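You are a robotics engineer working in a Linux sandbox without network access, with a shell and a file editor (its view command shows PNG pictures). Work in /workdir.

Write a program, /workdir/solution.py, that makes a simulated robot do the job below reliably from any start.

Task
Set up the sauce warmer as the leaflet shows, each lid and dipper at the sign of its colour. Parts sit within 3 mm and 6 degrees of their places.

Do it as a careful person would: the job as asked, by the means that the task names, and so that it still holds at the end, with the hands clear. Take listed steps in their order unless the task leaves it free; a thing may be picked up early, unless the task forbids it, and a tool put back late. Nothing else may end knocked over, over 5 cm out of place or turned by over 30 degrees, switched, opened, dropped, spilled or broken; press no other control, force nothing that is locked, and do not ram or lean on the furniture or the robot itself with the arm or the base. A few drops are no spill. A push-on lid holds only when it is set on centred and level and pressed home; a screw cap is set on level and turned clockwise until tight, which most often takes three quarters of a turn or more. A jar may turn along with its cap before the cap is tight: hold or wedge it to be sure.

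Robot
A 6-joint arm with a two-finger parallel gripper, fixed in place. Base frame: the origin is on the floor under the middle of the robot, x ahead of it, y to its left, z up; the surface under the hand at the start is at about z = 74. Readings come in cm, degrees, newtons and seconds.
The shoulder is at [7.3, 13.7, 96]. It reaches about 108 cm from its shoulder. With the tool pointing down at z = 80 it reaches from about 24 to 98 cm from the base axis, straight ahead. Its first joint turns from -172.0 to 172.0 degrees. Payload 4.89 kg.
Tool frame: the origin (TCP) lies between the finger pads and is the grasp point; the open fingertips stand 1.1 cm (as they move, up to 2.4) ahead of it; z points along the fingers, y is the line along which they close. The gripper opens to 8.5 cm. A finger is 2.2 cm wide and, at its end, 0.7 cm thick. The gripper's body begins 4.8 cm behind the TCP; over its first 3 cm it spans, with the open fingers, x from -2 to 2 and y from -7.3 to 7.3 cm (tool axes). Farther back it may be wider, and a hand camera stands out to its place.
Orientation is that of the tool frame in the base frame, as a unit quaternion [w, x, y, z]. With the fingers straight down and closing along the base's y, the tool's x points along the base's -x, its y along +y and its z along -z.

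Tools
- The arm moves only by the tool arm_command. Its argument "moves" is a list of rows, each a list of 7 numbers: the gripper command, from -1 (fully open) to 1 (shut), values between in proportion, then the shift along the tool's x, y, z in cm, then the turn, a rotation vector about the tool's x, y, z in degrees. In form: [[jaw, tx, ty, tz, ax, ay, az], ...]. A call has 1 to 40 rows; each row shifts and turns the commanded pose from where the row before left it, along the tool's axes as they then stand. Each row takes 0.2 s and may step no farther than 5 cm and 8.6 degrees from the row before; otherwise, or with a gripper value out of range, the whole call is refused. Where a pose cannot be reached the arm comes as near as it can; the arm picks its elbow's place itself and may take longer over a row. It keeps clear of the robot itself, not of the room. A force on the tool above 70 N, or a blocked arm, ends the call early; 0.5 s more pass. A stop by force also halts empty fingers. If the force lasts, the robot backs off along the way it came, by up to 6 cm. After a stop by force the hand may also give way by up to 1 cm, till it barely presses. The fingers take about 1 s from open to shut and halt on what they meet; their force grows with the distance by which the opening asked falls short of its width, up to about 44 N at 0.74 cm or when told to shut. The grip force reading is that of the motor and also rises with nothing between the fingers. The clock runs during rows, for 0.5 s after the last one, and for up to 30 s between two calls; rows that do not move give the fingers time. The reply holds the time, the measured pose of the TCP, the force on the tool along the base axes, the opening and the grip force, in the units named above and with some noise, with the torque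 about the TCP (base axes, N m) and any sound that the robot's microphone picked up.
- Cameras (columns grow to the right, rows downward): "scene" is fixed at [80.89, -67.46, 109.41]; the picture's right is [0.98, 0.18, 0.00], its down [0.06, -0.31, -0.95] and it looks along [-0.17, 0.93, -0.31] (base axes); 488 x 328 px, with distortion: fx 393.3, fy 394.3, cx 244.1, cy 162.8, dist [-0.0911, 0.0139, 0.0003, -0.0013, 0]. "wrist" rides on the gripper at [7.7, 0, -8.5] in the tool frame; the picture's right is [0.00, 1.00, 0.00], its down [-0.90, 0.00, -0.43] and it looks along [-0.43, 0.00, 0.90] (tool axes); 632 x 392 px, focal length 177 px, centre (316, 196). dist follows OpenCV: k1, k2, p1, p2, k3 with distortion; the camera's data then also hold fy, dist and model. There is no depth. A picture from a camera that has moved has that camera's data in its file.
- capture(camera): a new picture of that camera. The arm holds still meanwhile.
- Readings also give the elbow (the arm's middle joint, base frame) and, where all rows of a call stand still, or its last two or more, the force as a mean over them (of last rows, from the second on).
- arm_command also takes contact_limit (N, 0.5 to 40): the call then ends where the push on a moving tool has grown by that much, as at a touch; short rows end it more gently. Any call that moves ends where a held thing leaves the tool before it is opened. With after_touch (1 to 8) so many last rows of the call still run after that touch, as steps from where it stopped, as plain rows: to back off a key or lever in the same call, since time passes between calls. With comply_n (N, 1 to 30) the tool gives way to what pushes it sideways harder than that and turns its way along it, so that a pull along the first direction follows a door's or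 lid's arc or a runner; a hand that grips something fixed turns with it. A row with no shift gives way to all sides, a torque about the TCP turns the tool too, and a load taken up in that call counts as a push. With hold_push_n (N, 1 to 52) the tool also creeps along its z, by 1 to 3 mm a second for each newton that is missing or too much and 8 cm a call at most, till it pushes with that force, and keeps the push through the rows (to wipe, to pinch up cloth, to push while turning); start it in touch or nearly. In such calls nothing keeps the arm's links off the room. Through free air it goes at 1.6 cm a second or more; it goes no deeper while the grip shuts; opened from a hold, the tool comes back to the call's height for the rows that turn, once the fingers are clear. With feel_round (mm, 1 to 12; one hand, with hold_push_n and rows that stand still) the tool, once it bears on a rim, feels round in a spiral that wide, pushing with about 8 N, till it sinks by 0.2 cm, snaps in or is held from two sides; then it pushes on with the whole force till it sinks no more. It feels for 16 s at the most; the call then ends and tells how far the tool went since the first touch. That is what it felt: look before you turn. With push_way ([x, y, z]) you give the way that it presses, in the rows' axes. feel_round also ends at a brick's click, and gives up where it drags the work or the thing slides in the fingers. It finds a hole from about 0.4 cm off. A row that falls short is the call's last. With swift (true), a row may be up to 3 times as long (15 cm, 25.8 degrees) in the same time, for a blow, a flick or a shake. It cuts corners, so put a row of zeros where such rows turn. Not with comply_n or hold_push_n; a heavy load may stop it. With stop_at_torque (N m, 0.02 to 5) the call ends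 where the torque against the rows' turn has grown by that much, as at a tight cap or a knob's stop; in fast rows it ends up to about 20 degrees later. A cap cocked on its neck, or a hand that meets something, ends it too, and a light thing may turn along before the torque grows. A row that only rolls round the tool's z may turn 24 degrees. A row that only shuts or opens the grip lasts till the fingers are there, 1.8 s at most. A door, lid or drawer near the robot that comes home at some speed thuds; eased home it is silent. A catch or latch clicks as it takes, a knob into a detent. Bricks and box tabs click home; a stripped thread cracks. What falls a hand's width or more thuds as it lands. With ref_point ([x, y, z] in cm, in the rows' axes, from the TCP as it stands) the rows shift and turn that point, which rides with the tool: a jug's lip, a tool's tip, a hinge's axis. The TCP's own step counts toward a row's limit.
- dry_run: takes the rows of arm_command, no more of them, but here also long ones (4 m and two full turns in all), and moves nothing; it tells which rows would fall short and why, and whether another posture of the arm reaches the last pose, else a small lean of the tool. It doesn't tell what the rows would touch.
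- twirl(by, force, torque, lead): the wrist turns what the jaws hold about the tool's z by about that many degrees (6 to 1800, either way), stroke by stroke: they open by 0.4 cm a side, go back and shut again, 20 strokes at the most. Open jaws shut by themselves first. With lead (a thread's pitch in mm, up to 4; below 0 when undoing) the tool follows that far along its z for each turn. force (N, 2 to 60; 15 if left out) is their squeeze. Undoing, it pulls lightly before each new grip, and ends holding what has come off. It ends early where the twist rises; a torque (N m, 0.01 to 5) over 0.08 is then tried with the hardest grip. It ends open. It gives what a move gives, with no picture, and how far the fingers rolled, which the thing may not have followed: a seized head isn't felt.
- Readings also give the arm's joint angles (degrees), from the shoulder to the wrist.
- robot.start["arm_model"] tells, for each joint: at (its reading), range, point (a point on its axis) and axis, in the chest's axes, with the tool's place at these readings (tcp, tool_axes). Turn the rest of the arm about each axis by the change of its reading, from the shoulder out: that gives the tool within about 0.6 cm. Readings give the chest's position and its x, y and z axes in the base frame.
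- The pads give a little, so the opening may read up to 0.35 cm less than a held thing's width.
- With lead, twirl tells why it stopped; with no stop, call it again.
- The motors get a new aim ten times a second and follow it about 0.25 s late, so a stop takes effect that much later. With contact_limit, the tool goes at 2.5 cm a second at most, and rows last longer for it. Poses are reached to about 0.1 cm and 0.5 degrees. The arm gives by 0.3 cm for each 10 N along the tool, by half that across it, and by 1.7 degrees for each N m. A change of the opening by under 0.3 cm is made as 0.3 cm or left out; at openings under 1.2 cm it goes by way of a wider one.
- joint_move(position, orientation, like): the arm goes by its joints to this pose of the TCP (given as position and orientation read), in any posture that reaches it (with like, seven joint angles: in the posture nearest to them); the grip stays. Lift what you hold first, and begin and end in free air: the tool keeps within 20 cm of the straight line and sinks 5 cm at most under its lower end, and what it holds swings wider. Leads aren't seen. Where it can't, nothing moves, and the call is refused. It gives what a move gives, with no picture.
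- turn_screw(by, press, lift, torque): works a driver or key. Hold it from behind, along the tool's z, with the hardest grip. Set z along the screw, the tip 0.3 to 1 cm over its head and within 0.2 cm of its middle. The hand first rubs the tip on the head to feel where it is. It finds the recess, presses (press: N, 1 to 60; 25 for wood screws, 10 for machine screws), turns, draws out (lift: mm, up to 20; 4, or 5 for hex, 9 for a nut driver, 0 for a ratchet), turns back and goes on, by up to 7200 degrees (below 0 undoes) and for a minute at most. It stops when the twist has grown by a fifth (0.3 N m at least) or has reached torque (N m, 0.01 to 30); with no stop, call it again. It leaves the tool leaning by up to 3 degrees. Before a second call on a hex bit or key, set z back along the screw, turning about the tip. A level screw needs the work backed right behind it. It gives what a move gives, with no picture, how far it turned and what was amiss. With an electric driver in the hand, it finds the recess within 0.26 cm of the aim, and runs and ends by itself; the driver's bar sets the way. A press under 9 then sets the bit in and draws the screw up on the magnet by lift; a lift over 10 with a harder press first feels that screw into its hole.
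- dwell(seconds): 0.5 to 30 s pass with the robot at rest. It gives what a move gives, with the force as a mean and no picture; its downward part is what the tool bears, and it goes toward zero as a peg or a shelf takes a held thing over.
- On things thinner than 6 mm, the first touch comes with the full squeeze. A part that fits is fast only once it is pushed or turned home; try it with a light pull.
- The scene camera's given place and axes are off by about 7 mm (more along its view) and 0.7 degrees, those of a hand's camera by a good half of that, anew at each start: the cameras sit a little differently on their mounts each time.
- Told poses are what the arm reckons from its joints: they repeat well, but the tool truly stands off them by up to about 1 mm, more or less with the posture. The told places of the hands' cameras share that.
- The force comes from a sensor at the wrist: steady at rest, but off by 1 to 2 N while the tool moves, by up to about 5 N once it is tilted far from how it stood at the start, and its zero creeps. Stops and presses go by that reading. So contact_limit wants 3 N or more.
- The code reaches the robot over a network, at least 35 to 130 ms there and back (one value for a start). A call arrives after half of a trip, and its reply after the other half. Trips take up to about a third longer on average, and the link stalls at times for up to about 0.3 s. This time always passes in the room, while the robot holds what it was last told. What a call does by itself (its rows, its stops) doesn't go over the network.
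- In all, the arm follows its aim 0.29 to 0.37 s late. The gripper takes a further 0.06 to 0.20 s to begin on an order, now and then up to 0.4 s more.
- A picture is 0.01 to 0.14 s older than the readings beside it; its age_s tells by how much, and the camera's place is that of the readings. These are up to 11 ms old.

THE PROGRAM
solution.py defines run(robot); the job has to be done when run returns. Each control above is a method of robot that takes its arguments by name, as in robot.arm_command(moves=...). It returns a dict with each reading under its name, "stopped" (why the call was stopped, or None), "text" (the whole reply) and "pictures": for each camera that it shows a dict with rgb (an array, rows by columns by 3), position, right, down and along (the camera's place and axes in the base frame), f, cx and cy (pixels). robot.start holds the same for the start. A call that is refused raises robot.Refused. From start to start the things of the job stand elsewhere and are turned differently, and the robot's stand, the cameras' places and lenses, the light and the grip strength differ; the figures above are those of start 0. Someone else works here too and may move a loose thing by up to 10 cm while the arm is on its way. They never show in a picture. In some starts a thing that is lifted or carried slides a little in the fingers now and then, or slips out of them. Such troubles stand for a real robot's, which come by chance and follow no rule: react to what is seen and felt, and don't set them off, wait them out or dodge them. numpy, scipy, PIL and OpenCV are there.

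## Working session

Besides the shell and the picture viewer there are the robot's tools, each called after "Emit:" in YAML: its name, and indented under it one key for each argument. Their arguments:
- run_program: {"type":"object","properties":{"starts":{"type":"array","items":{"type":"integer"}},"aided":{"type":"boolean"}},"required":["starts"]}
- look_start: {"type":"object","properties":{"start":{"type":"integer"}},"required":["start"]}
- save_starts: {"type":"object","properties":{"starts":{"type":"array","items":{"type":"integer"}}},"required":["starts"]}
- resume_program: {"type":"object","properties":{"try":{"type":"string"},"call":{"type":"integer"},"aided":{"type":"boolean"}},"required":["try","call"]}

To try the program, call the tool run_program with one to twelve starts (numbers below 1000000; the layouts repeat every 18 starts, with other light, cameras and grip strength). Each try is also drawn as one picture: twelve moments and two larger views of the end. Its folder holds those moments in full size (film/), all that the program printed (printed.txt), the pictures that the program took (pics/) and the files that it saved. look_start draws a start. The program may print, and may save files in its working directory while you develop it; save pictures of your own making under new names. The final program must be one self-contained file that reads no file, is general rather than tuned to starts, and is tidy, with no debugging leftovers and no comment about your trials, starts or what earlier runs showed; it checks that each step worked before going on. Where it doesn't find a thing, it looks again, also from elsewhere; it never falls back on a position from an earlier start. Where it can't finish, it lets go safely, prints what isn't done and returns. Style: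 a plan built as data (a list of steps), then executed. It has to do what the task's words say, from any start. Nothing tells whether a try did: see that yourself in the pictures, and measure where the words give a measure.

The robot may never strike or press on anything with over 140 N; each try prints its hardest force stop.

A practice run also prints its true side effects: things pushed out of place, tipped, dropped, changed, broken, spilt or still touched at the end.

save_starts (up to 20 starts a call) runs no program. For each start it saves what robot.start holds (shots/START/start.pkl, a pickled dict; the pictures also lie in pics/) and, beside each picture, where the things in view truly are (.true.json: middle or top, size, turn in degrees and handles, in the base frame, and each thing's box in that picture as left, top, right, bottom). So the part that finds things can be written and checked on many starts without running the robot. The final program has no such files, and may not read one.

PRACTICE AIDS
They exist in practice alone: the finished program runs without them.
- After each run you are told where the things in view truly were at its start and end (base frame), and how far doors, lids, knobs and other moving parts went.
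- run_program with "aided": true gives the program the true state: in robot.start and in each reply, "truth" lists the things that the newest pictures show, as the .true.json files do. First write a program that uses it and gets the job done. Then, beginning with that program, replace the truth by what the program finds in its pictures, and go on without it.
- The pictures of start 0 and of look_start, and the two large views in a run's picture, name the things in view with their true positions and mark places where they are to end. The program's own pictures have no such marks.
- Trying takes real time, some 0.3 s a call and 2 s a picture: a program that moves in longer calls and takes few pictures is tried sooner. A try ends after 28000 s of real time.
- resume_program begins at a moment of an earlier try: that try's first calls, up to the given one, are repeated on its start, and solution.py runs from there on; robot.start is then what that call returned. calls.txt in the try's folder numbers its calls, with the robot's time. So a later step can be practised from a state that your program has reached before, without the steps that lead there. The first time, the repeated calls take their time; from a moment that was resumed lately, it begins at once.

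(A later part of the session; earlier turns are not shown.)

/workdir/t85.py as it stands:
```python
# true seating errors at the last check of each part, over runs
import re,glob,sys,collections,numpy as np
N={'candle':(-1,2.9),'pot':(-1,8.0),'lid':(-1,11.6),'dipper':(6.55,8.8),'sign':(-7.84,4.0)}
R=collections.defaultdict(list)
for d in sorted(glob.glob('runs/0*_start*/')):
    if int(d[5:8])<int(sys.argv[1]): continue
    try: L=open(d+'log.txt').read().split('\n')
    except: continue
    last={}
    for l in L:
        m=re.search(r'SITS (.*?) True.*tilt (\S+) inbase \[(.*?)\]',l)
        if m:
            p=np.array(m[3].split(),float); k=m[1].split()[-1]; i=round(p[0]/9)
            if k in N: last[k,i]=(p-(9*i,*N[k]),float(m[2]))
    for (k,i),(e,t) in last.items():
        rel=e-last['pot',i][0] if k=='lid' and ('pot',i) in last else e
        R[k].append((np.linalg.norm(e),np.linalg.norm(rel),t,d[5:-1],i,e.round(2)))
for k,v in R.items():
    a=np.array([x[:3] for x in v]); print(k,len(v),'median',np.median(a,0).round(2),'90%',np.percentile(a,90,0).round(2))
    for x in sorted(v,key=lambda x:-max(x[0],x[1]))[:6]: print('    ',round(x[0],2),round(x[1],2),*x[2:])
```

```bash
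cd /workdir && python3 t85.py 59 && for s in 71 72 73 74 75 76 77 78 79 80 81 82; do echo "== $s"; grep -c "SLID" runs/059_start$s/log.txt; grep "TROUBLE\|home False\|SITS.*False\|LEFT" runs/059_start$s/log.txt | cut -c1-200; done
```

```text
candle 36 median [0.09 0.09 0.  ] 90% [0.13 0.13 0.  ]
     0.16 0.16 0.0 059_start79 -1 [0.11 0.11 0.  ]
     0.14 0.14 0.0 059_start77 1 [-0.08  0.12  0.  ]
     0.14 0.14 0.0 059_start80 1 [-0.1  0.1  0. ]
     0.14 0.14 0.0 059_start78 1 [ 0.12 -0.07  0.  ]
     0.11 0.11 0.0 059_start76 1 [ 0.11 -0.03  0.  ]
     0.11 0.11 0.0 059_start75 0 [0.07 0.08 0.  ]
pot 36 median [0.1 0.1 0. ] 90% [0.22 0.22 0.  ]
     1.0 1.0 2.0 059_start75 1 [-0.02 -0.08  1.  ]
     0.6 0.6 2.0 059_start75 0 [-0.    0.01  0.6 ]
     0.26 0.26 2.0 059_start75 -1 [0.09 0.14 0.2 ]
     0.23 0.23 0.0 059_start79 0 [-0.05  0.22  0.  ]
     0.22 0.22 0.0 059_start73 0 [-0.1  0.2  0. ]
     0.19 0.19 0.0 059_start79 1 [0.14 0.13 0.  ]
lid 36 median [0.09 0.09 0.  ] 90% [0.21 0.14 0.  ]
     0.05 1.01 0.0 059_start75 1 [0.05 0.01 0.  ]
     0.23 0.64 0.0 059_start75 0 [0.07 0.22 0.  ]
     0.28 0.23 0.0 059_start75 -1 [0.16 0.23 0.  ]
     0.23 0.01 0.0 059_start79 0 [-0.06  0.22  0.  ]
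     0.22 0.0 0.0 059_start73 0 [-0.1  0.2  0. ]
     0.2 0.09 0.0 059_start79 1 [0.07 0.19 0.  ]
dipper 36 median [0.09 0.09 0.  ] 90% [0.14 0.14 0.  ]
     0.16 0.16 0.0 059_start71 0 [-0.15  0.05  0.  ]
     0.16 0.16 0.0 059_start72 0 [-0.12  0.1   0.  ]
     0.15 0.15 0.0 059_start79 1 [0.13 0.07 0.  ]
     0.14 0.14 0.0 059_start80 -1 [-0.14  0.03  0.  ]
     0.14 0.14 0.0 059_start73 -1 [0.12 0.07 0.  ]
     0.13 0.13 0.0 059_start73 0 [0.12 0.05 0.  ]
sign 36 median [0.07 0.07 0.  ] 90% [0.13 0.13 0.  ]
     0.16 0.16 0.0 059_start79 0 [0.15 0.06 0.  ]
     0.15 0.15 0.0 059_start75 0 [0.07 0.13 0.  ]
     0.14 0.14 0.0 059_start71 1 [-0.12  0.07  0.  ]
     0.14 0.14 0.0 059_start76 -1 [0.13 0.04 0.  ]
     0.13 0.13 0.0 059_start80 -1 [0.03 0.13 0.  ]
     0.13 0.13 0.0 059_start81 1 [-0.02  0.13  0.  ]
== 71
9
[119]   home False [ 0.04 -0.04  1.73] stopped
[124]   home False [ 0.08 -0.01  1.8 ] stopped
[148]   home False [ 0.03 -0.03  2.01] stopped
[154]   home False [ 0.02 -0.03  1.95] stopped
[448]   home False [ 0.02 -0.03  1.26] stopped
[459]   home False [0.01 0.03 1.1 ] stopped
[484]   home False [ 0.03 -0.08  1.12] stopped
== 72
5
[376]   home False [-0.01 -0.02  0.56] stopped
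[382]   home False [-0.02  0.01  0.58] stopped
[425]   home False [ 0.02 -0.08  0.94] stopped
== 73
3
[402]   home False [0.04 0.04 1.37] stopped
[407]   home False [ 0.03 -0.    1.39] stopped
[426]   home False [0.   0.05 0.65] stopped
[435]   home False [0.01 0.05 1.03] stopped
[457]   home False [-0.02 -0.    1.06] stopped
[462]   home False [-0.05  0.06  1.  ] stopped
== 74
5
== 75
9
[82]   home False [-0.    0.04  0.4 ] stopped
[123]   home False [0.08 0.02 1.89] stopped
[128]   home False [ 0.08 -0.11  1.83] stopped
[132]   home False [ 0.06 -0.65  1.49] no stop
[142]   home False [ 0.06 -0.09  2.07] stopped
[284]   home False [ 0.07 -0.01  0.76] stopped
[290]   home False [ 0.04 -0.01  0.69] stopped
[449]   home False [-0.06 -0.04  0.78] stopped
[454]   home False [-0.   -0.05  0.65] stopped
[510]   SITS green lid False [ 0.4  -0.1   0.08] [-0.   0.  10.2] | true [ 0.04  0.09 -0.33] tilt 2 inbase [ 0.28 -0.57 11.7 ]
== 76
1
[348]   home False [0.02 0.04 0.64] stopped
[392]   home False [0.04 0.09 0.96] stopped
[398]   home False [0.05 0.08 0.98] stopped
== 77
4
[105]   home False [ 0.03 -0.08  0.72] stopped
[111]   home False [0.01 0.   0.85] stopped
[161]  TROUBLE it slipped out of the fingers [-25.5  -4.1   7.1]
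[301]  TROUBLE the arm was stopped on its way: stopped in row 7: the held thing left the tool; the commanded pose is now the measured one [-26.5   8.4  15.6]
[391]  TROUBLE the arm was stopped on its way: stopped in row 5: the held thing left the tool; the commanded pose is now the measured one [39.6 -3.8 17. ]
== 78
2
[65]   home False [-0.01 -0.    0.4 ] stopped
[70]   home False [-0.04  0.    0.37] stopped
== 79
3
[82]   home False [0.02 0.03 0.55] stopped
[87]   home False [0.02 0.01 0.47] stopped
[109]   home False [0.02 0.02 0.4 ] stopped
[114]   home False [-0.01 -0.    0.36] stopped
== 80
2
[144]   home False [-0.02 -0.04  0.69] stopped
[152]   home False [-0.   -0.01  1.85] stopped
[186]  TROUBLE it slipped out of the fingers [-38.7 -11.4   8.4]
[415]   home False [-0.03  0.05  1.03] stopped
[424]   home False [0.   0.03 1.01] stopped
== 81
3
[69]   home False [-0.04  0.04  0.4 ] stopped
[97]   home False [0.02 0.04 0.44] stopped
[143]   home False [ 0.02 -0.04  1.87] stopped
[152]   home False [0.07 0.11 2.02] stopped
[453]   home False [-0.07  0.08  0.99] stopped
[461]   home False [-0.03  0.03  1.02] stopped
[498]   home False [-0.01  0.1   0.46] stopped
[509]   home False [ 0.04 -0.04  1.14] stopped
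== 82
4
[75]   home False [ 0.03 -0.02  0.46] stopped
[80]   home False [-0.02 -0.01  0.41] stopped
[84]   home False [0.12 0.12 1.62] no stop
[110]   home False [-0.04  0.03  0.46] stopped
[321]  TROUBLE the arm was stopped on its way: stopped in row 7: the held thing left the tool; the commanded pose is now the measured one [29.3 -9.  19.5]
[500]   home False [0.02 0.04 0.94] stopped
```

```bash
cd /workdir && awk -F'[][]' '$2>=112 && $2<=305' runs/059_start75/log.txt | cut -c1-220
```

```text
[117]   hold w0.48 e0.23 c1.0 s0.7 [ 0.06  0.   -0.  ] [-0.   0.4  0. ] | true [  0.15 -12.73  -4.26] tilt 0
[120]   hold w0.48 e0.23 c1.0 s0.6 [0. 0. 0.] [0. 0. 0.] | true [34.88 -7.33 -6.36] tilt 0
[122]   hold w0.48 e0.28 c1.0 s0.6 [0. 0. 0.] [ 0. -0.  0.] | true [34.89 -7.46 -4.8 ] tilt 0
[123]   home False [0.08 0.02 1.89] stopped
[125]   hold w0.48 e0.23 c1.0 s0.6 [0. 0. 0.] [0. 0. 0.] | true [34.88 -7.56 -5.26] tilt 0
[127]   hold w0.48 e0.24 c1.0 s0.6 [0. 0. 0.] [0. 0. 0.] | true [34.87 -7.47 -4.83] tilt 0
[128]   home False [ 0.08 -0.11  1.83] stopped
[129]    CMD {'hold_push_n': 8, 'feel_round': 3, 'push_way': [0.0018499519012505673, 0.0007599802405137466, 0.9999980000519986]} stopped in row 3: it sank and bears again, or is held from two sides; the commanded pose is
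[132]   SLID w0.56 e0.29 c1.0 s0.7 [ 0.62  0.   -0.25] [-0.   3.7  0. ] | true [34.86 -7.09 -3.58] tilt 0
[132]   home False [ 0.06 -0.65  1.49] no stop
[134]   hold w0.48 e0.29 c1.0 s0.6 [0. 0. 0.] [-0.  0. -0.] | true [34.96 -7.13 -5.47] tilt 0
[138]   SLID w0.48 e0.29 c1.0 s0.6 [-0.51  0.    0.  ] [-0.  -3.3  0. ] | true [34.89 -7.65 -6.35] tilt 0
[142]   home False [ 0.06 -0.09  2.07] stopped
[143]    CMD {'hold_push_n': 8, 'feel_round': 3, 'push_way': [0.009242541698967216, 0.0038210507889669663, 0.9999499862462178]} stopped in row 3: it sank and bears again, or is held from two sides; the commanded pose is 
[144]   hold w0.48 e0.19 c1.0 s0.5 [0. 0. 0.] [-0. -0. -0.] | true [34.85 -7.3  -2.34] tilt 0
[144]   home True [ 0.09 -0.13  0.24] stopped
[147]   refit panel True e0.44 c1.0 s0.1 [ 0.04 -0.02 -0.  ] [ 0.1  0.3 -1.1]
[147]   SITS panel True [ 0.04 -0.02 -0.  ] [ 0.1  0.3 -1.1] | true [34.9  -7.39 -2.1 ] tilt 0 inbase [20.84 -8.37  4.6 ]
[147] right panel: pick at [20.8 -2.   4.6] tilt 0 cost 1.4 w0.5 lean 0/0 clr 1.0/3.0 hid 0.0
[155]   hold w0.48 e0.07 c1.0 s0.5 [ 0.04 -0.    0.01] [-0.   0.2  0. ] 
[158]   hold w0.48 e0.13 c1.0 s0.5 [0. 0. 0.] [ 0. -0.  0.] 
[160]   hold w0.48 e0.14 c1.0 s0.5 [0. 0. 0.] [ 0. -0.  0.] 
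[161]   home True [ 0.03  0.03 -0.02] stopped
[164]   SITS panel True [-0.07  0.04  0.  ] [-0.2 -0.4  0.7] 
[164] top plate: pick at [-25.5   0.    1.8] tilt 0 cost 3.0 w1.45 lean 43/43 clr 0.7/3.0 hid 0.3
[173]   SLID w1.41 e0.83 c1.0 s0.2 [-0.04  0.08  0.33] [-0.3  0.5 -0.2] 
[176]   hold w1.41 e0.73 c1.0 s0.2 [ 0.08 -0.02 -0.01] [0.1 0.  0.2] 
[176]   refit panel True e0.44 c1.0 s0.3 [-0.02  0.12 -0.  ] [0.  0.  1.1]
[176]   refit panel True e0.00 c1.0 s0.0 [0. 0. 0.] [ 0. -0.  0.]
[178]   hold w1.41 e0.75 c1.0 s0.2 [-0.03 -0.03  0.03] [-0.2 -0.1 -0.1] 
[178]   refit panel True e0.50 c1.0 s0.3 [-0.11 -0.03 -0.  ] [-0.1 -0.   1. ]
[178]   refit panel True e0.00 c1.0 s0.0 [-0.  0. -0.] [ 0.  0. -0.]
[183]   home True [-0.02 -0.02  0.22] stopped
[186]   refit plate True e0.55 c1.0 s0.3 [-0.1   0.07  0.  ] [ 0.1 -0.4 -0. ]
[186]   SITS plate True [-0.14  0.1   0.  ] [ 0.1 -0.4 -0.1] 
[186] left pot: pick at [-38.7 -11.5   2.6] tilt 0 cost 0.0 w8.3 lean 0/0 clr 2.9/1.9 hid 0.0
[194]   hold w8.29 e0.56 c1.0 s0.4 [-0.12  0.1   0.01] [-0.9 -0.6 -0. ] | true [ 0.1   0.04 -0.33] tilt 0
[199]   no slide after all
[199]   hold w8.29 e0.55 c1.0 s0.4 [0. 0. 0.] [ 0. -0.  0.] | true [ 0.07 -0.01 -0.26] tilt 1
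[199]   refit plate True e0.38 c1.0 s0.3 [-0.08  0.04  0.01] [0.1 0.  0.7]
[203]   no slide after all
[203]   hold w8.29 e0.53 c1.0 s0.4 [0. 0. 0.] [-0. -0. -0.] | true [ 0.08  0.04 -0.33] tilt 1
[203]   refit plate True e0.43 c1.0 s0.3 [-0.02  0.03  0.01] [0.1 0.2 0.2]
[207]   home True [ 0.12 -0.04  0.84] no stop
[210]   SITS pot True [0.21 0.08 0.01] [-0.4  0.1 -0. ] | true [ 0.22  0.01 -0.1 ] tilt 2 inbase [-8.91 -0.86  8.2 ]
[210] middle pot: pick at [-41.   -0.4   2.7] tilt 0 cost 0.0 w8.3 lean 0/0 clr 3.0/1.4 hid 0.0
[218]   hold w8.40 e0.51 c1.0 s0.5 [-0.01  0.07  0.01] [-0.6  0.3 -0. ] | true [ 0.01 -0.01 -0.37] tilt 0
[223]   SLID w8.40 e0.64 c1.0 s0.5 [-0.07  0.12  0.18] [-0.9 -0.8 -0. ] | true [ 0.14 -0.03 -0.14] tilt 1
[223]   refit plate True e0.36 c1.0 s0.3 [ 0.01 -0.08  0.01] [ 0.3 -0.1 -0.3]
[225]   hold w8.40 e0.62 c1.0 s0.4 [0. 0. 0.] [-0.  0.  0.] | true [ 0.18 -0.06 -0.15] tilt 1
[225]   refit plate True e0.38 c1.0 s0.3 [-0.06 -0.06 -0.  ] [ 0.1  0.3 -0.5]
[227]   home True [0.1  0.   0.77] no stop
[230]   refit pot True e0.44 c1.0 s0.5 [ 0.06 -0.08  0.07] [-0.1 -1.4  0. ]
[230]   SITS pot True [0.21 0.11 0.07] [-0.1 -1.4  0. ] | true [ 0.27 -0.15  0.24] tilt 2 inbase [-0.   -0.99  8.6 ]
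[230] right pot: pick at [-36.9  16.8   2.7] tilt 0 cost 0.1 w8.3 lean 0/0 clr 3.0/1.6 hid 0.0
[234]   refit pot True e0.60 c1.0 s0.5 [ 0.1   0.02 -0.  ] [ 0.3  0.1 -0. ]
[238]   hold w8.35 e0.69 c1.0 s0.4 [0.02 0.15 0.01] [-0.7 -0.7  0. ] | true [ 0.19 -0.   -0.26] tilt 1
[243]   no slide after all
[243]   hold w8.35 e0.49 c1.0 s0.5 [0. 0. 0.] [-0. -0.  0.] | true [ 0.21 -0.06 -0.26] tilt 1
[243]   refit plate True e0.54 c1.0 s0.2 [ 0.22 -0.04  0.  ] [ 0.1 -0.1 -0.9]
[245]   hold w8.35 e0.54 c1.0 s0.4 [0. 0. 0.] [-0. -0. -0.] | true [ 0.16 -0.01 -0.26] tilt 1
[245]   refit plate True e0.41 c1.0 s0.1 [ 0.03  0.   -0.  ] [-0.   0.   0.1]
[246]   home True [0.11 0.07 1.23] stopped
[249]   refit pot True e0.36 c1.0 s0.5 [ 0.09 -0.11  0.01] [-0.6  0.5 -0. ]
[249]   SITS pot True [ 0.06 -0.04  0.01] [-0.6  0.5 -0. ] | true [ 0.12 -0.13  0.69] tilt 2 inbase [ 8.98 -1.08  9.  ]
[249] yellow lid: pick at [41.7 -0.4  1.5] tilt 0 cost 0.7 w2.2 lean 0/0 clr 1.4/0.8 hid 0.2
[257]   hold w2.21 e0.51 c1.0 s0.4 [-0.02  0.11  0.  ] [-1.3 -0.4  0. ] | true [-0.01  0.05 -0.32] tilt 0
[260]   hold w2.21 e0.52 c1.0 s0.4 [0. 0. 0.] [-0. -0.  0.] | true [ 0.07 -0.03 -0.26] tilt 1
[260]   refit base True e0.71 c1.0 s0.2 [0.02 0.1  0.  ] [ 0.   0.  -0.3]
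[260]   refit pot True e0.45 c1.0 s0.1 [-0.04 -0.09 -0.  ] [ 0.1 -0.  -0. ]
[262]   hold w2.21 e0.50 c1.0 s0.4 [0. 0. 0.] [0. 0. 0.] | true [ 0.06 -0.01 -0.31] tilt 1
[264]   home True [ 0.01 -0.03  0.19] stopped
[267]   SITS yellow lid True [0.   0.08 0.  ] [-0.2 -0.5  0. ] | true [ 0.1   0.02 -0.16] tilt 2 inbase [-9.05 -0.89 11.8 ]
[267] green lid: pick at [45.1 15.5  1.1] tilt 14 cost 2.4 w2.2 lean 18/24 clr 1.1/0.9 hid 0.1
[275]   hold w2.16 e0.40 c1.0 s0.4 [ 0.05  0.03 -0.01] [-0.2  1.1 -0. ] | true [ 0.02  0.03 -0.33] tilt 16
[278]   hold w2.16 e0.35 c1.0 s0.4 [0. 0. 0.] [ 0. -0.  0.] | true [ 0.03  0.07 -0.34] tilt 2
[278]   refit pot True e0.39 c1.0 s0.2 [ 0.02 -0.15  0.  ] [0.3 0.1 0.1]
[282]   SLID w2.16 e0.53 c1.0 s0.4 [ 0.03 -0.06  0.09] [ 0.6 -1.4 -0.2] | true [ 0.01  0.12 -0.22] tilt 1
[282]   refit pot True e0.44 c1.0 s0.2 [ 0.01  0.04 -0.  ] [0.  0.2 0. ]
[284]   home False [ 0.07 -0.01  0.76] stopped
[286]   hold w2.16 e0.40 c1.0 s0.4 [0. 0. 0.] [-0. -0. -0.] | true [ 0.01  0.06 -0.23] tilt 3
[286]   refit pot True e0.44 c1.0 s0.2 [0.04 0.   0.  ] [0.  0.1 0. ]
[288]   hold w2.16 e0.57 c1.0 s0.4 [0. 0. 0.] [-0. -0. -0.] | true [ 0.02  0.14 -0.18] tilt 3
[290]   home False [ 0.04 -0.01  0.69] stopped
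[291]    CMD {'hold_push_n': 8, 'feel_round': 3, 'push_way': [0.4089253142100397, -0.00603283276279952, 0.9125479123460181]} stopped in row 3: it sank and bears again, or is held from two sides; the commanded pose is now
[292]   hold w2.16 e0.34 c1.0 s0.4 [0. 0. 0.] [-0.  0. -0.] | true [ 0.1   0.16 -0.23] tilt 2
[292]   home True [ 0.38  0.09 -0.03] stopped
[295]   refit green lid True e0.47 c1.0 s0.6 [ 0.05 -0.24  0.04] [-0.1 -1.3  0. ]
[295]   SITS green lid True [ 0.16 -0.05  0.04] [-0.1 -1.3  0. ] | true [ 0.24  0.3  -0.29] tilt 2 inbase [ 0.28 -0.57 11.7 ]
[295] red lid: pick at [ 38.8 -11.4   1.4] tilt 0 cost 0.7 w2.2 lean 0/0 clr 1.7/1.3 hid 0.2
[303]   hold w2.16 e0.55 c1.0 s0.4 [-0.09 -0.04  0.  ] [ 0.4 -1.  -0. ] | true [-0.03  0.03 -0.18] tilt 0
```

```bash
cd /workdir && awk -F'[][]' '$2>=305' runs/059_start75/log.txt | grep -v "  hold \| home True" | cut -c1-220
```

```text
[306]   refit pot True e0.57 c1.0 s0.1 [-0.14 -0.06 -0.  ] [ 0.1 -0.2  0. ]
[313]   SITS red lid True [-0.01 -0.11 -0.  ] [-0.2 -0.1 -0. ] | true [ 0.13  0.13 -0.35] tilt 0 inbase [ 9.12 -0.93 11.6 ]
[313] yellow dipper: pick at [21.3 27.5  0.8] tilt 86 cost 3.7 w3.6 lean 11/5 clr 0.7/1.5 hid 0.0
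[317]   refit yellow dipper True e0.49 c1.0 s0.6 [ 0.05  0.   -0.03] [-0.2  1.3  0. ]
[336]   search yellow dipper 20 ['e0.63 c1.0 s1.5'] 8s
[336]   cands ['e0.64 c1.0 s1.5 [ 8.3 -9.5  1.7] t89', 'e0.63 c1.0 s1.5 [ 8.4 -9.5  1.7] t89', 'e0.63 c1.0 s1.5 [ 8.4 -9.5  1.7] t89']
[336]   examine yellow dipper True e0.64 c1.0 s1.5 [0.71 0.22 0.29] [-0.7  1.  20.4] | true [ 0.06  0.09 -0.15] tilt 88
[336] yellow dipper: pick at [ 8.3 -9.5  1.7] tilt 89 cost 4.5 w3.6 lean 49/40 clr 0.7/0.9 hid 0.0
[340]   refit yellow dipper True e0.72 c1.0 s0.4 [-0.03 -0.01 -0.1 ] [-0.7 -0.2 -0.1]
[359]   search yellow dipper 20 ['e0.52 c1.0 s1.0'] 5s
[359]   search yellow dipper 0 [] 0s
[359]   cands ['e0.52 c1.0 s1.0 [-39.2  -4.4   7. ] t0', 'e0.52 c1.0 s1.0 [-39.2  -4.4   7. ] t0', 'e0.52 c1.0 s1.0 [-39.2  -4.4   7. ] t0']
[359]   examine yellow dipper True e0.52 c1.0 s1.0 [0.03 0.46 0.22] [0.4 0.  4.7] | true [ 0.12 -0.02 -0.26] tilt 0
[359] yellow dipper: pick at [-39.2  -4.4   7. ] tilt 0 cost 0.3 w1.2 lean 0/0 clr 3.0/3.0 hid 0.0
[367]   SLID w1.20 e0.68 c1.0 s0.2 [-0.27  0.04  0.  ] [-0.1 -1.3 -0.2] | true [-0.03  0.02 -0.33] tilt 0
[376]   refit yellow dipper True e0.42 c1.0 s0.3 [ 0.1 -0.   0. ] [-0.1 -0.5  0.5]
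[376]   SITS yellow dipper True [ 0.1 -0.   0. ] [-0.1 -0.5  0.5] | true [ 0.01 -0.08 -0.27] tilt 0 inbase [-9.08  6.46  8.8 ]
[376] green dipper: pick at [25.3 -2.6  6.9] tilt 0 cost 0.2 w1.2 lean 0/0 clr 2.6/3.0 hid 0.0
[380]   refit green dipper True e0.53 c1.0 s0.3 [ 0.08  0.08 -0.  ] [-0.   0.  -0.4]
[386]   SLID w1.20 e0.65 c1.0 s0.3 [-0.13 -0.11  0.22] [ 0.4 -0.3 -0.4] | true [-0.07  0.14 -0.03] tilt 0
[389]   refit base True e0.50 c1.0 s0.1 [ 0.1   0.03 -0.  ] [-0.   0.   0.2]
[395]   refit green dipper True e0.53 c1.0 s0.3 [0.06 0.07 0.  ] [ 0.3 -0.6  0.6]
[395]   SITS green dipper True [0.06 0.07 0.  ] [ 0.3 -0.6  0.6] | true [ 0.04  0.01 -0.27] tilt 0 inbase [0.01 6.65 8.8 ]
[395] red dipper: pick at [28.5  3.9  6.9] tilt 0 cost 0.1 w1.2 lean 0/0 clr 3.0/3.0 hid 0.0
[412]   refit red dipper True e0.48 c1.0 s0.3 [ 0.01 -0.07 -0.  ] [-0.1 -0.6  1.5]
[412]   SITS red dipper True [ 0.01 -0.07 -0.  ] [-0.1 -0.6  1.5] | true [ 0.01  0.07 -0.26] tilt 0 inbase [8.97 6.59 8.8 ]
[412] yellow sign: pick at [ 29.  -12.4   2.1] tilt 0 cost 2.5 w5.2 lean 12/12 clr 1.3/0.8 hid 0.0
[425]   SLID w5.20 e0.72 c1.0 s0.4 [0.23 0.03 0.14] [-0.3  2.4 -0. ] | true [-0.04 -0.18 -0.09] tilt 1
[432]   SITS yellow sign True [-0.02  0.05 -0.  ] [-0.1  0.3 -0.8] | true [ 0.03 -0.01 -0.29] tilt 0 inbase [-9.01 -7.83  4.  ]
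[432] green sign: pick at [29.1 -7.   2.1] tilt 0 cost 2.5 w5.2 lean 12/12 clr 1.3/0.7 hid 0.0
[447]   SLID w5.20 e0.73 c1.0 s0.4 [ 0.21  0.03 -0.06] [-0.3  2.7 -0.1] | true [ 0.06  0.1  -0.3 ] tilt 3
[449]   home False [-0.06 -0.04  0.78] stopped
[454]   home False [-0.   -0.05  0.65] stopped
[455]    CMD {'hold_push_n': 8, 'feel_round': 3, 'push_way': [0.2031402178673637, 0.007721552149975303, 0.9791192110857572]} stopped in row 3: it sank and bears again, or is held from two sides; the commanded pose is now
[459]   SITS green sign True [-0.07 -0.02 -0.01] [ 0.  -0.2 -1.1] | true [ 0.07  0.04 -0.29] tilt 0 inbase [ 0.1  -7.71  4.  ]
[459] red sign: pick at [ 20.  -12.5   2.2] tilt 0 cost 2.9 w5.2 lean 12/12 clr 1.3/0.6 hid 0.0
[472]   no slide after all
[474]   refit base True e0.39 c1.0 s0.2 [ 0.04 -0.03  0.  ] [-0.   0.  -0.2]
[479]   SITS red sign True [ 0.02  0.06 -0.02] [-0.2  0.1  0.7] | true [-0.03 -0.05 -0.28] tilt 0 inbase [ 8.92 -7.92  4.  ]
[501]   refit yellow lid True e0.54 c1.0 s3.5 [ 0.15 -0.22 -0.09] [0.5 0.7 0. ]
[501]   SITS yellow lid True [ 0.15 -0.14 -0.09] [0.3 0.2 0. ] | true [ 0.09  0.03 -0.27] tilt 0 inbase [-8.84 -0.78 11.6 ]
[501]   refit green lid True e0.58 c1.0 s3.8 [ 0.25 -0.06 -0.05] [0.2 0.2 0. ]
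[510]   search green lid 7 [] 0s
[510]   cands ['e0.63 c1.0 s1.7 [ 0.3  5.9 11.7] t0', 'e0.63 c1.0 s1.7 [ 0.3  5.9 11.7] t0', 'e0.63 c1.0 s1.7 [ 0.3  5.9 11.7] t0']
[510]   examine green lid True e0.63 c1.0 s1.7 [ 0.01 -0.    0.08] [-0.   1.1 10.2] | true [ 0.04  0.09 -0.33] tilt 2 inbase [ 0.28 -0.57 11.7 ]
[510]   SITS green lid False [ 0.4  -0.1   0.08] [-0.   0.  10.2] | true [ 0.04  0.09 -0.33] tilt 2 inbase [ 0.28 -0.57 11.7 ]
[510]   SITS red lid True [-0.05 -0.1  -0.09] [-0.1 -0.3  0. ] | true [ 0.02  0.04 -0.27] tilt 0 inbase [ 9.05 -1.   11.6 ]
[510]   refit yellow dipper True e0.48 c1.0 s1.8 [-0.17 -0.04 -0.01] [-0.1 -0.1 -1.9]
[510]   SITS yellow dipper True [-0.07 -0.04 -0.01] [-0.2 -0.6 -1.4] | true [ 0.07 -0.02 -0.26] tilt 0 inbase [-9.04  6.52  8.8 ]
[510]   refit green dipper True e0.54 c1.0 s1.8 [-0.06 -0.07 -0.03] [-0.3  0.5 -0.5]
[510]   SITS green dipper True [ 0.    0.   -0.03] [ 0.  -0.1  0.1] | true [ 0.04  0.06 -0.24] tilt 0 inbase [0.01 6.65 8.8 ]
[510]   refit red dipper True e0.46 c1.0 s1.9 [-0.07  0.01  0.01] [ 0.2  0.5 -0.6]
[510]   SITS red dipper True [-0.06 -0.06  0.01] [ 0.1 -0.2  0.9] | true [ 0.09  0.04 -0.27] tilt 0 inbase [8.99 6.57 8.8 ]
[510]   SITS yellow sign True [-0.    0.01 -0.02] [ 1.2  0.2 -0.5] | true [-0.02  0.03 -0.28] tilt 0 inbase [-9.06 -7.77  4.  ]
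[510]   SITS green sign True [-0.05  0.01 -0.02] [ 0.9 -0.1  1. ] | true [ 0.05  0.09 -0.28] tilt 0 inbase [ 0.06 -7.71  4.  ]
[510]   SITS red sign True [ 0.    0.09 -0.  ] [ 0.3  0.4 -0.7] | true [ 0.02  0.02 -0.29] tilt 0 inbase [ 8.97 -7.86  4.  ]
[510] green lid: pick at [ 0.3  5.9 11.7] tilt 0 cost 0.8 w2.2 lean 0/0 clr 1.3/1.2 hid 0.2
[521]   refit pot False e0.14 c1.0 s0.1 [-0. -0. -0.] [ 0. -0. -0.]
[528]   refit base True e0.38 c1.0 s0.1 [ 0.    0.03 -0.  ] [-0.  0.  0.]
[528]   SITS green lid True [ 0.03 -0.15 -0.02] [ 0.3 -0.4  0. ] | true [ 0.12  0.04 -0.33] tilt 0 inbase [ 0.07 -0.78 11.6 ]
[550]   SITS yellow lid True [ 0.14 -0.19 -0.09] [ 0.5 -0.4 -0. ] | true [ 0.05  0.05 -0.26] tilt 0 inbase [-8.84 -0.77 11.6 ]
[550]   SITS green lid True [ 0.   -0.13 -0.09] [-0.9  0.3 -0. ] | true [ 0.12  0.05 -0.27] tilt 0 inbase [ 0.07 -0.78 11.6 ]
[550]   SITS red lid True [ 0.   -0.11 -0.1 ] [-0.5 -0.2 -0. ] | true [ 0.04  0.02 -0.26] tilt 0 inbase [ 9.05 -0.99 11.6 ]
[550]   SITS yellow dipper True [-0.07 -0.09 -0.01] [ 0.6 -1.  -3.1] | true [ 0.1   0.03 -0.25] tilt 0 inbase [-9.05  6.51  8.8 ]
[550]   SITS green dipper True [ 0.04  0.02 -0.02] [-0.1 -0.4  0. ] | true [ 0.04  0.06 -0.24] tilt 0 inbase [0.   6.65 8.8 ]
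[550]   SITS red dipper True [-0.07 -0.05  0.02] [ 0.1 -0.7 -0.2] | true [ 0.13  0.06 -0.28] tilt 0 inbase [8.98 6.57 8.8 ]
[550]   SITS yellow sign True [-0.05  0.03 -0.02] [ 1.3 -0.1 -0.1] | true [-0.02  0.05 -0.27] tilt 0 inbase [-9.05 -7.78  4.  ]
[550]   SITS green sign True [-0.09 -0.01 -0.07] [ 0.4 -0.2  1.3] | true [ 0.06  0.08 -0.23] tilt 0 inbase [ 0.07 -7.71  4.  ]
[550]   SITS red sign True [-0.03  0.09 -0.02] [ 1.3  0.5 -0.4] | true [ 0.02  0.04 -0.27] tilt 0 inbase [ 8.98 -7.85  4.  ]
[552] END 1946s real, cpu 266s, clock 1194.9
```

```bash
cd /workdir && cat pic.py; ls runs/059_start75/pics | awk -F_ '$1>=170 && $1<=215' | grep png | tr '\n' ' '; echo; python3 - <<'E'
import re,glob
for d in sorted(glob.glob('runs/0*_start*/')):
    if int(d[5:8])<35: continue
    try: L=open(d+'log.txt').read().split('\n')
    except: continue
    on=False; out=[]
    for l in L:
        if ': pick at' in l: on='top plate' in l
        if on and ' home ' in l: out.append(re.sub(r'\s+',' ',l.split('home')[1]).replace('stopped','s'))
        if on and 'SITS plate' in l: out.append('|'+re.sub(r'\s+',' ',l.split('SITS plate')[1])[:60])
    if out: print(d[5:-1].replace('start',''),*out)
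E
```

```text
# pic.py RUN cols scale call...: montage of the wrist pictures taken at these calls
import sys,glob,cv2,numpy as np
d=glob.glob(f'/workdir/runs/{sys.argv[1]}*/')[0]; cols,s=int(sys.argv[2]),float(sys.argv[3])
caps=[int(l.split()[0]) for l in open(d+'calls.txt') if 'capture' in l]; files=sorted((f for f in glob.glob(d+'pics/*_wrist.png') if '/000_' not in f),key=lambda f:int(f.split('/')[-1].split('_')[0])); caps=caps[-len(files):]
ims=[]
for n in map(int,sys.argv[4:]):
    i=int(np.argmin(abs(np.array(caps)-n))); im=cv2.resize((255*(cv2.imread(files[i])/255.)**.8).astype(np.uint8),None,fx=s,fy=s,interpolation=cv2.INTER_AREA if s<1 else cv2.INTER_CUBIC); cv2.putText(im,str(caps[i]),(3,14),0,.5,(0,255,255),1); ims.append(im)
while len(ims)%cols: ims.append(ims[0]*0)
cv2.imwrite('/workdir/v/a.png',np.vstack([np.hstack(ims[i:i+cols]) for i in range(0,len(ims),cols)]))
170_wrist.png 173_wrist.png 178_wrist.png 182_wrist.png 185_wrist.png 188_wrist.png 192_wrist.png 197_wrist.png 203_wrist.png 206_wrist.png 208_wrist.png 
035_21  True [ 0.05 0.02 -0.11] s | True [ 0.03 0.03 -0.09] [-0. -0.1 -0.1] 
035_24  True [ 0.06 -0.05 -0.13] s | True [ 0.03 -0.06 -0.06] [-0.1 0. -0.1] 
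035_32  True [-0.04 -0.04 -0.12] s | True [-0.07 -0.07 -0.1 ] [ 0.6 -0.1 -0.1] 
035_34  True [ 0.08 -0.02 -0.15] s | True [-0.08 0.1 -0.11] [-0.1 -0.3 -0.4] 
037_20  True [ 0.1 0.04 -0.14] s | True [-0.1 -0.03 -0.1 ] [ 0.1 0.1 -0.3] 
037_27  True [ 0.06 0.02 -0.12] s | True [-0.02 0.05 -0.11] [-0.2 -0.1 -0.5] 
037_34  True [-0.07 0.04 -0.11] s | True [-0.05 0.02 -0.09] [-0.2 -0. 0. ] 
037_35  True [ 0.03 0.02 -0.13] s | True [-0.05 0. -0.07] [-0.1 0.1 0.2] 
038_22  True [-0.09 -0.02 -0.11] s | True [-0.03 -0.07 -0.08] [-0.2 -0. -0.3] 
038_23  True [-0.04 -0.02 -0.12] s | True [-0.07 -0.08 -0.1 ] [-0.6 -0. -0.4] 
038_26  True [ 0.04 0.06 -0.15] s | True [ 0.06 0.02 -0.11] [-0.3 -0. -0.1] 
038_29  True [ 0.01 0.02 -0.13] s | True [-0.09 0.02 -0.04] [-0.2 -0.1 -0.3] 
038_30  True [-0.03 0.08 -0.14] s | True [-0.08 0.04 -0.07] [-0.3 0. 0.3] 
038_31  True [ 0.04 0.01 -0.17] s | True [ 0.03 -0.02 -0.1 ] [-0.5 -0.1 -0.3] 
038_33  True [ 0.07 -0.04 -0.13] s | True [-0.01 -0.04 -0.11] [-0.3 -0.1 -0.1] 
042_7  True [-0.07 0.01 -0.04] s | True [ 0.04 0.08 -0.05] [-0.3 -0.3 0.1] 
043_15  True [-0.09 -0.03 -0.13] s | True [-0.07 -0.05 -0.08] [-0.4 -0.1 -0.3] 
044_16  True [-0.03 0.03 -0.1 ] s | True [-0.07 0.02 -0.05] [ 0. -0.1 -0.1] 
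044_5  True [-0.03 -0. -0.08] s | True [ 0.05 0.04 -0.07] [0.1 0.1 0.2] 
052_36  True [ 0.09 -0.03 0.31] s | True [-0.07 0.02 -0.09] [ 0.3 -0. 0.3] 
052_38  True [ 0.09 -0.01 -0.09] s | True [ 0.1 -0.1 -0.08] [-0.1 -0.1 0.2] 
052_39  True [-0.05 0.03 -0.13] s | True [ 0.02 -0.04 -0.03] [-0.5 -0.5 0.3] 
052_40  True [ 0.01 -0.01 -0.13] s | True [ 0. 0.05 -0.11] [0.2 0. 0. ] 
052_41  True [-0.02 0.02 -0.2 ] s | True [-0.04 -0.01 -0.13] [-0.3 0.1 -0.1] 
053_43  True [-0.03 -0.03 -0.04] s | True [ 0.01 0.05 -0.06] [-0.2 0.1 0. ]  | True [ 0.02 0.11 -0.1 ] [-0.1 0.1 -0.2] 
053_45  True [ 0.02 0.05 -0.18] s | True [ 0.02 -0.01 -0.06] [0.1 0.3 0.1]  | True [ 0.04 -0.01 -0.12] [-0.2 0. 0.2] 
054_44  True [-0.05 -0.03 -0.19] s | True [ 0.02 0.03 -0.11] [ 0.4 -0.1 0.1] 
054_46  True [-0.09 -0.04 -0.12] s | True [-0.08 -0.06 -0.1 ] [-0.2 -0.1 -0.2] 
054_47  True [-0.09 0.02 -0.1 ] s | True [-0.08 -0.01 -0.08] [-0.4 0. -0.1] 
054_48  True [ 0.14 -0.02 -0.17] s | True [-0.13 0.05 -0.1 ] [-0.6 0.1 -0.2] 
054_49  True [ 0.06 -0.01 0.03] s | True [-0.04 0.11 -0.08] [-0.4 -0. -0.3] 
054_50  True [ 0. -0.07 -0.06] s | True [-0. 0.06 -0.08] [-0.4 -0. -0.3] 
054_51  True [-0.01 0. -0.16] s | True [-0.05 -0.09 -0.1 ] [-0.4 0. -0.1] 
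054_52  True [-0.05 0.07 -0.08] s | True [ 0.06 -0.05 -0.08] [ 0.1 0. -0.1] 
058_63  True [ 0. 0.01 -0.08] s | True [ 0.04 0.02 -0.06] [-0. 0. 0.1] 
058_64  True [ 0.04 -0. -0.18] s | True [ 0.04 -0.02 -0.08] [-0.1 -0. 0.1] 
058_65  False [0.06 0.01 0.46] s  False [ 0.07 -0.02 0.67] s  True [ 0.19 0.29 -0.15] no stop | True [-0.01 0.06 -0.09] [-0.5 -0. -0.1] 
058_66  True [ 0.01 -0.01 -0.1 ] s | True [ 0.07 0.04 -0.08] [0.3 0. 0. ] 
058_67  True [-0.05 -0.09 -0.15] s | True [ 0.02 0.09 -0.11] [ 0.3 0. -0.4] 
058_68  True [-0.03 0.03 0.42] s | True [-0.05 -0.15 0.01] [-0.1 -0.3 -0.9] 
058_69  True [-0.09 -0.02 -0.17] s | True [-0.07 -0.04 -0.13] [-0.4 -0.1 0.1] 
058_70  True [-0.12 -0.05 -0.1 ] s | True [-0.1 -0.1 -0.08] [-0.1 -0.1 -0.3] 
059_71  True [ 0.03 0.05 -0.09] s | True [ 0.06 -0.01 -0.08] [0.3 0.1 0.2] 
059_72  True [ 0.04 -0.03 0.25] s | True [-0.06 -0.1 -0.05] [ 0.4 0.3 -0.1] 
059_73  True [-0.13 0.05 -0.17] s | True [-0.07 0.04 -0.11] [-0.5 -0.1 -0.2] 
059_74  True [ 0.07 0.02 -0.05] s | True [-0.08 0.02 -0.09] [ 0.1 -0. 0.2] 
059_75  True [-0.02 -0.02 0.22] s | True [-0.14 0.1 0. ] [ 0.1 -0.4 -0.1] 
059_76  True [ 0.08 0. -0.15] s | True [-0.05 0.01 -0.09] [ 0.2 0. -0.1] 
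059_77  True [ 0.03 -0.04 -0.13] s | True [-0.05 0.06 -0.08] [-0. 0.1 -0.1] 
059_78  True [-0.05 -0.09 -0.13] s | True [-0.04 -0.08 -0.1 ] [-0.3 0. -0.4] 
059_79  True [-0.1 0.08 -0.11] s | True [ 0.07 -0.05 -0.1 ] [0.3 0. 0.1] 
059_80  True [-0.01 -0.04 0.13] s | True [ 0.06 0.04 -0.14] [ 0.2 0. -0.4] 
059_81  True [-0.05 -0.06 -0.11] s | True [ 0.08 0.06 -0.08] [ 0.1 0. -0.2] 
059_82  True [-0.04 -0.01 -0.1 ] s | True [ 0.04 0.05 -0.06] [ 0.2 0. -0.1] 
```

```bash
cd /workdir && cat src/h_scout.py
```

```text
def travel(arm, world, goal, then=()):
    """Takes the hand, and what it holds, by a clear route to a pose from which it can go on to others."""
    routes = world.routes(arm.pose, goal, arm.opening, world.obstacles(), world.carried)
    route = next((route for route in itertools.islice(routes, 8) if arm.can_follow(route, then)), None)
    if route is None:
        raise Trouble("there is no clear route")
    if not arm.follow(route):
        raise Trouble(f"the arm was stopped on its way: {arm.stopped}")


# ----------------------------------------------------------------------------------- looking

RESTING = (0.1, 0.1, 0.02, 0.5, 0.5, 1.5)         # how a thing may have moved on what it rests on
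SLIDING = (0.1, 0.1, 0.002, 0.005, 0.005, 1.5)    # and the base, which stays flat on the board
PERCHES = (-1.0, 0.0, 1.6, 2.6, 10.3, 11.1)       # heights of the table, the board and the warmer's parts


class Scout:
    """Looks for things with the hand camera, and keeps the world's account of them true."""

    def __init__(self, arm, world):
        self.arm, self.world, self.kinds, self.base = arm, world, make_kinds(), None
        self.vain_searches = 0      # after each, the camera looks from another side

    def look_at(self, spot, distance, turn=0, lean=0):
        """The view down on a point in the board's frame, in a list that is empty if none can be had."""
        world, arm = self.world, self.arm
        target, yaw = moved(world.board, spot), heading(world.board) + 90 + turn
        outward = cross(unit((target - arm.links.shoulder) * (1, 1, 0)), Z)
        for back, tilt in itertools.product((0, 6, 12), (0, 10, -10, 20, -20, 30, -30, 40, 50)):
            pose = tool_pose(target, yaw, tilt * outward - lean * spin(yaw * Z)[:3, 1])
            pose = pose @ shift(-2, 0, -CAMERA_IN_TOOL[2, 3] - distance - back)
            if world.hand_clearance([pose], arm.opening, world.obstacles(), world.carried) > 2.7:
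                with contextlib.suppress(Trouble):
                    travel(arm, world, pose)
                    view = arm.look()
                    view.carried = [(world.carried[0], arm.pose @ world.carried[1])] if world.load else []
                    return [view]
        return []

    def survey(self, xs, ys, distance=32, turn=0):
        """Views down on a grid of points in the board's frame."""
        return [view for row, y in enumerate(ys) for x in xs[::(-1) ** row]
                for view in self.look_at((x, y, 0), distance, turn)]

    def find_board(self):
        """Finds the board from high up, turning to either side until it shows; gives the views."""
        world, shape, views = self.world, board_shape(), []
        ahead = np.degrees(np.arctan2(self.arm.pose[1, 3], self.arm.pose[0, 3]))
        for bearing in ahead + np.array([0, 30, -30, 60, -60, 90, -90]):
            for reach in (48, 56, 64):
                with contextlib.suppress(Trouble):
                    travel(self.arm, world, tool_pose(spin(bearing * Z)[:3, :3] @ (reach, 0, TABLE_HEIGHT + 48),
                                                      bearing))
                    views.append(self.arm.look())
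                    break
            if len(views) >= 3:
                sweep = Sweep(views, world.board, (-60, -110), (120, 110), 1.0)
                found = [fitted(shape, guess, views, (), give=(5, 5, 0.1, 0.1, 0.1, 5), reaches=(6, 4, 3, 2))
                         for guess in sweep.guesses(shape, [spin(yaw * Z) for yaw in range(0, 180, 2)], 7)]
                best = max(found, key=lambda candidate: candidate.support, default=None)
                if best and best.support > 0.45 - 0.05 * len(views):
                    pose = best.pose
                    world.board = pose if pose[:2, 1] @ pose[:2, 3] > 0 else pose @ spin(180 * Z)
                    world.furniture = [table_shape()]
                    return views
        raise Trouble("the board is not to be seen")

    def find_base(self, views):
        """Finds the warmer's base, and on it how the camera truly sits; gives the near views."""
        world, kind = self.world, self.kinds["base"]
        for shifted in (0, 8, -8):
            if shifted:
                views += self.survey((shifted - 15, shifted + 15), (shifted, 0), 38)
            found = search(Sweep(views, world.board, (-45, -25), (45, 30), 0.4), kind, kind.rests, 1, [], [])
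            if found:
                x, y, _ = moved(inverse(world.board), found[0].pose[:3, 3])
                near = [view for turn, lean in ((0, -8), (-60, 15), (-120, 15), (0, 25), (60, 15), (120, 15))
                        for view in self.look_at((x, y - 1.5, DECK), 24, turn, lean)]
                pose = calibrate(self.arm.mount, kind.shape, found[0].pose, near + views)
                if match(kind.shape, pose, near).support > 0.5:
                    self.base = Thing(kind, pose)
                    world.things.append(self.base)
                    return near
                self.arm.mount.pose = np.eye(4)
        raise Trouble("the warmer's base is not to be seen")

    def note(self, sweep, kind, count):
        """Adds up to count parts of a kind, standing or else lying, to the world; tells how many."""
        world, others = self.world, self.world.bodies()
        stands = [(kind.stand, np.eye(4))] if kind.stand else []
        found = search(sweep, kind, kind.rests, count, others, others, stands)
        if len(found) < count and not stands:
            found = search(sweep, kind, kind.rests + kind.falls, count, others, others)
        for candidate in found:
            world.things.append(Thing(kind, candidate.pose))
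            if stands:
                world.stands[world.things[-1]] = kind.stand, candidate.pose
        return len(found)

    def find_all(self, wanted):
        """Finds the board, the base, the leaflet and the parts, whose kinds wanted counts."""
        world, board = self.world, board_shape()
        high = self.find_board()
        views = self.survey((-36, -12, 12, 36), (-11, 12))
        views += self.find_base(views)[1::2]
        world.board = fit(board, world.board, views, world.bodies(), give=(3, 3, 0.5, 0.1, 0.1, 3),
                          reaches=(6, 4, 3, 2, 1.5))
        world.board[2, 3] = self.base.pose[2, 3]
        missing = wanted + collections.Counter(["leaflet"])
        for margin, xs, ys, distance in ((0, (), (), 0), (8, (-46, -24, 0, 24, 46), (-16, 0, 16), 26),
                                         (20, (-60, -30, 0, 30, 60), (-18, 20), 44)):
            views += self.survey(xs, ys, distance)
            sweep = Sweep(views, world.board, (-56 - margin, -22), (56 + margin, 38 + margin))
            coarse = Sweep(views + high, world.board, (-50, 10), (50, 70), 0.5)
            for name, kind in self.kinds.items():
                if missing[name]:
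                    missing[name] -= self.note(coarse if name == "leaflet" else sweep, kind, missing[name])
            if not missing.total():
                return
        raise Trouble("not to be seen: " + ", ".join(missing.elements()))

    def candidates(self, thing, sweep, seats=()):
        """Matches for a lost thing, the best first. If none is good, it may lean or lie on others."""
        world, kind, riders = self.world, thing.kind, self.world.riders(thing)
        others = [*world.bodies(*riders), (world.furniture[0], world.board)]
        twins = [(shape, pose) for shape, pose in others if shape is kind.shape]
        along = [(rider.kind.shape, inverse(thing.pose) @ rider.pose) for rider in riders]

        def borne(matches):
            return [found for found in matches
                    if is_sound(kind.shape, found, others, twins) and touches(kind.shape, found.pose, others)]
        found = borne(fit_at_rest(kind, guess, sweep, world.bodies(), (0.4, 0.4, 0.3, 8, 8, 8))
                      for guess in (thing.pose, *seats))
        if all(candidate.merit < 0.78 for candidate in found):
            found += search(sweep, kind, kind.rests + kind.falls, 2, others, twins, along)
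        if all(candidate.merit < 0.7 for candidate in found) and kind.shape.dyed:
            spots = [spot for spot in sweep.spots(kind.shape.dyed[0]) if world.room_at(spot) > 0.15]
            found += borne(fit_at_rest(kind, guess, sweep, world.bodies(), (0.5, 0.5, 0.7, 8, 8, 15))
                           for spot in spots[:3] for guess in poses_about(kind.shape, spot, sweep.views))
        if all(candidate.merit < 0.78 for candidate in found) and kind.name == "plate":
            views = sorted(sweep.views, key=lambda view: norm(view.eye - thing.middle))[:6]
            edges = [ends for ends in long_edges(views, thing.middle)
                     if np.median([world.room_at(point) for point in spaced(*ends, 2)]) > 0.4]
            found += borne(fit_at_rest(kind, guess, sweep, world.bodies(), (0.5, 0.5, 0.7, 8, 8, 8))
                           for ends in edges[:12] for guess in poses_along(kind.shape, ends, views))
        if all(candidate.merit < 0.58 for candidate in found):
            found += borne(search(sweep, kind, [(turn, PERCHES) for turn in kind.slants()], 4, others, twins, along))
        found.sort(key=lambda candidate: -candidate.merit)
        if found and kind.tumbles:
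            rivals = borne(fit_at_rest(kind, guess, sweep, world.bodies(), (0.5, 0.5, 0.7, 8, 8, 8))
                           for guess in askew(kind.shape, found[0].pose))
            found[0] = max([found[0], *rivals], key=lambda candidate: candidate.merit)
        return found

    def sweep_round(self, thing, views, reach, cell):
        x, y, _ = moved(inverse(self.world.board), thing.middle)
        reach += thing.kind.shape.radius
        return Sweep(views[:], self.world.board, (x - reach, max(y - reach, -24)), (x + reach, y + reach),
                     cell * (2 if thing.kind.shape.radius > 20 else 1))

    def examine(self, thing, pose, views):
        """Looks from near by for a thing at about a pose, and notes it as it shows; adds to the views."""
        world, shape = self.world, thing.kind.shape
        world.relocate(thing, pose)
        thing.lost = False
        spot = moved(inverse(world.board), thing.middle)
        near = [view for turn in (0, -100, 100) for view in self.look_at(spot, 17 + shape.radius, turn, 15)]
        views += near
        if thing.place is not None:
            self.refit(self.base, near)
        thing.lost = True
        found = self.candidates(thing, self.sweep_round(thing, near or views, 3, 0.2))
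        if found and found[0].edges > 1.25 * SURE:
            world.relocate(thing, right_way_up(shape, found[0].pose, near or views))
            thing.lost = False

    def find_again(self, thing, seats):
        """Looks for a lost thing in some seats and round where it was, and for what it may have upset."""
        world, views, last, thing.lost = self.world, [], thing.pose, True
        x, y, _ = moved(inverse(world.board), thing.middle)
        for spread, distance in ((7, 29), (15, 33), (30, 38)):
            xs, ys = (x - spread, x + spread), np.clip((y - spread, y + spread), -20, 24)
            views += self.survey(xs, ys, distance, wrapped(70 * self.vain_searches))
            for candidate in self.candidates(thing, self.sweep_round(thing, views, 1.5 * spread + 6, 0.25), seats)[:2]:
                self.examine(thing, candidate.pose, views)
                if not thing.lost:
                    for other in world.things:
                        other.lost |= other is not thing and other.place is None and self.has_left(other, views)
                    return
            world.relocate(thing, last)
        self.vain_searches += 1
        raise Gone(f"the {thing.kind.name} is not to be seen any more")

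    def refit(self, thing, views, give=RESTING):
        """Fits a thing to views near its known pose. False if they show that it is not there."""
        shape, give = thing.kind.shape, SLIDING if thing is self.base else give
        found = fitted(shape, thing.pose, views, self.world.bodies(thing), give=give, reaches=(3, 2, 1.5, 1.2))
        there = found.support > SURE and norm(moved(found.pose, shape.middle) - thing.middle) < 0.6
        if there:
            self.world.relocate(thing, found.pose)
        return there or found.shown < 0.08

    def looks_askew(self, thing, views):
        """Whether views from several sides bear out a thing clearly better when it leans than at its pose."""
        shape, others = thing.kind.shape, self.world.bodies(thing)
        rivals = [fitted(shape, guess, views, others, (0.3, 0.3, 0.4, 5, 5, 3))
                  for guess in askew(shape, thing.pose)[:4]]
        return max(rival.support for rival in rivals) > match(shape, thing.pose, views, others).support + 0.07

    def has_left(self, thing, views):
        """Whether views show a thing's spot well, and the thing not on it."""
        shape, others = thing.kind.shape, self.world.bodies(thing)
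        views = [view for view in views if norm(thing.middle - view.eye) < 30 + shape.radius]
        if thing.lost or not views:
            return False
        found = fitted(shape, thing.pose, views, others, give=RESTING, reaches=(3, 1.5))
        return found.shown > 0.25 and found.edges + 0.15 * found.colours < 0.3

    def confirm(self, thing, view):
        """Makes sure that a thing and the loose ones round it are where they were."""
        gone = [] if self.refit(thing, [view]) else [thing]
        gone += [other for other in self.world.things
                 if other is not thing and other.place is None and self.has_left(other, [view])]
        if gone:
            raise Missing(gone)
```

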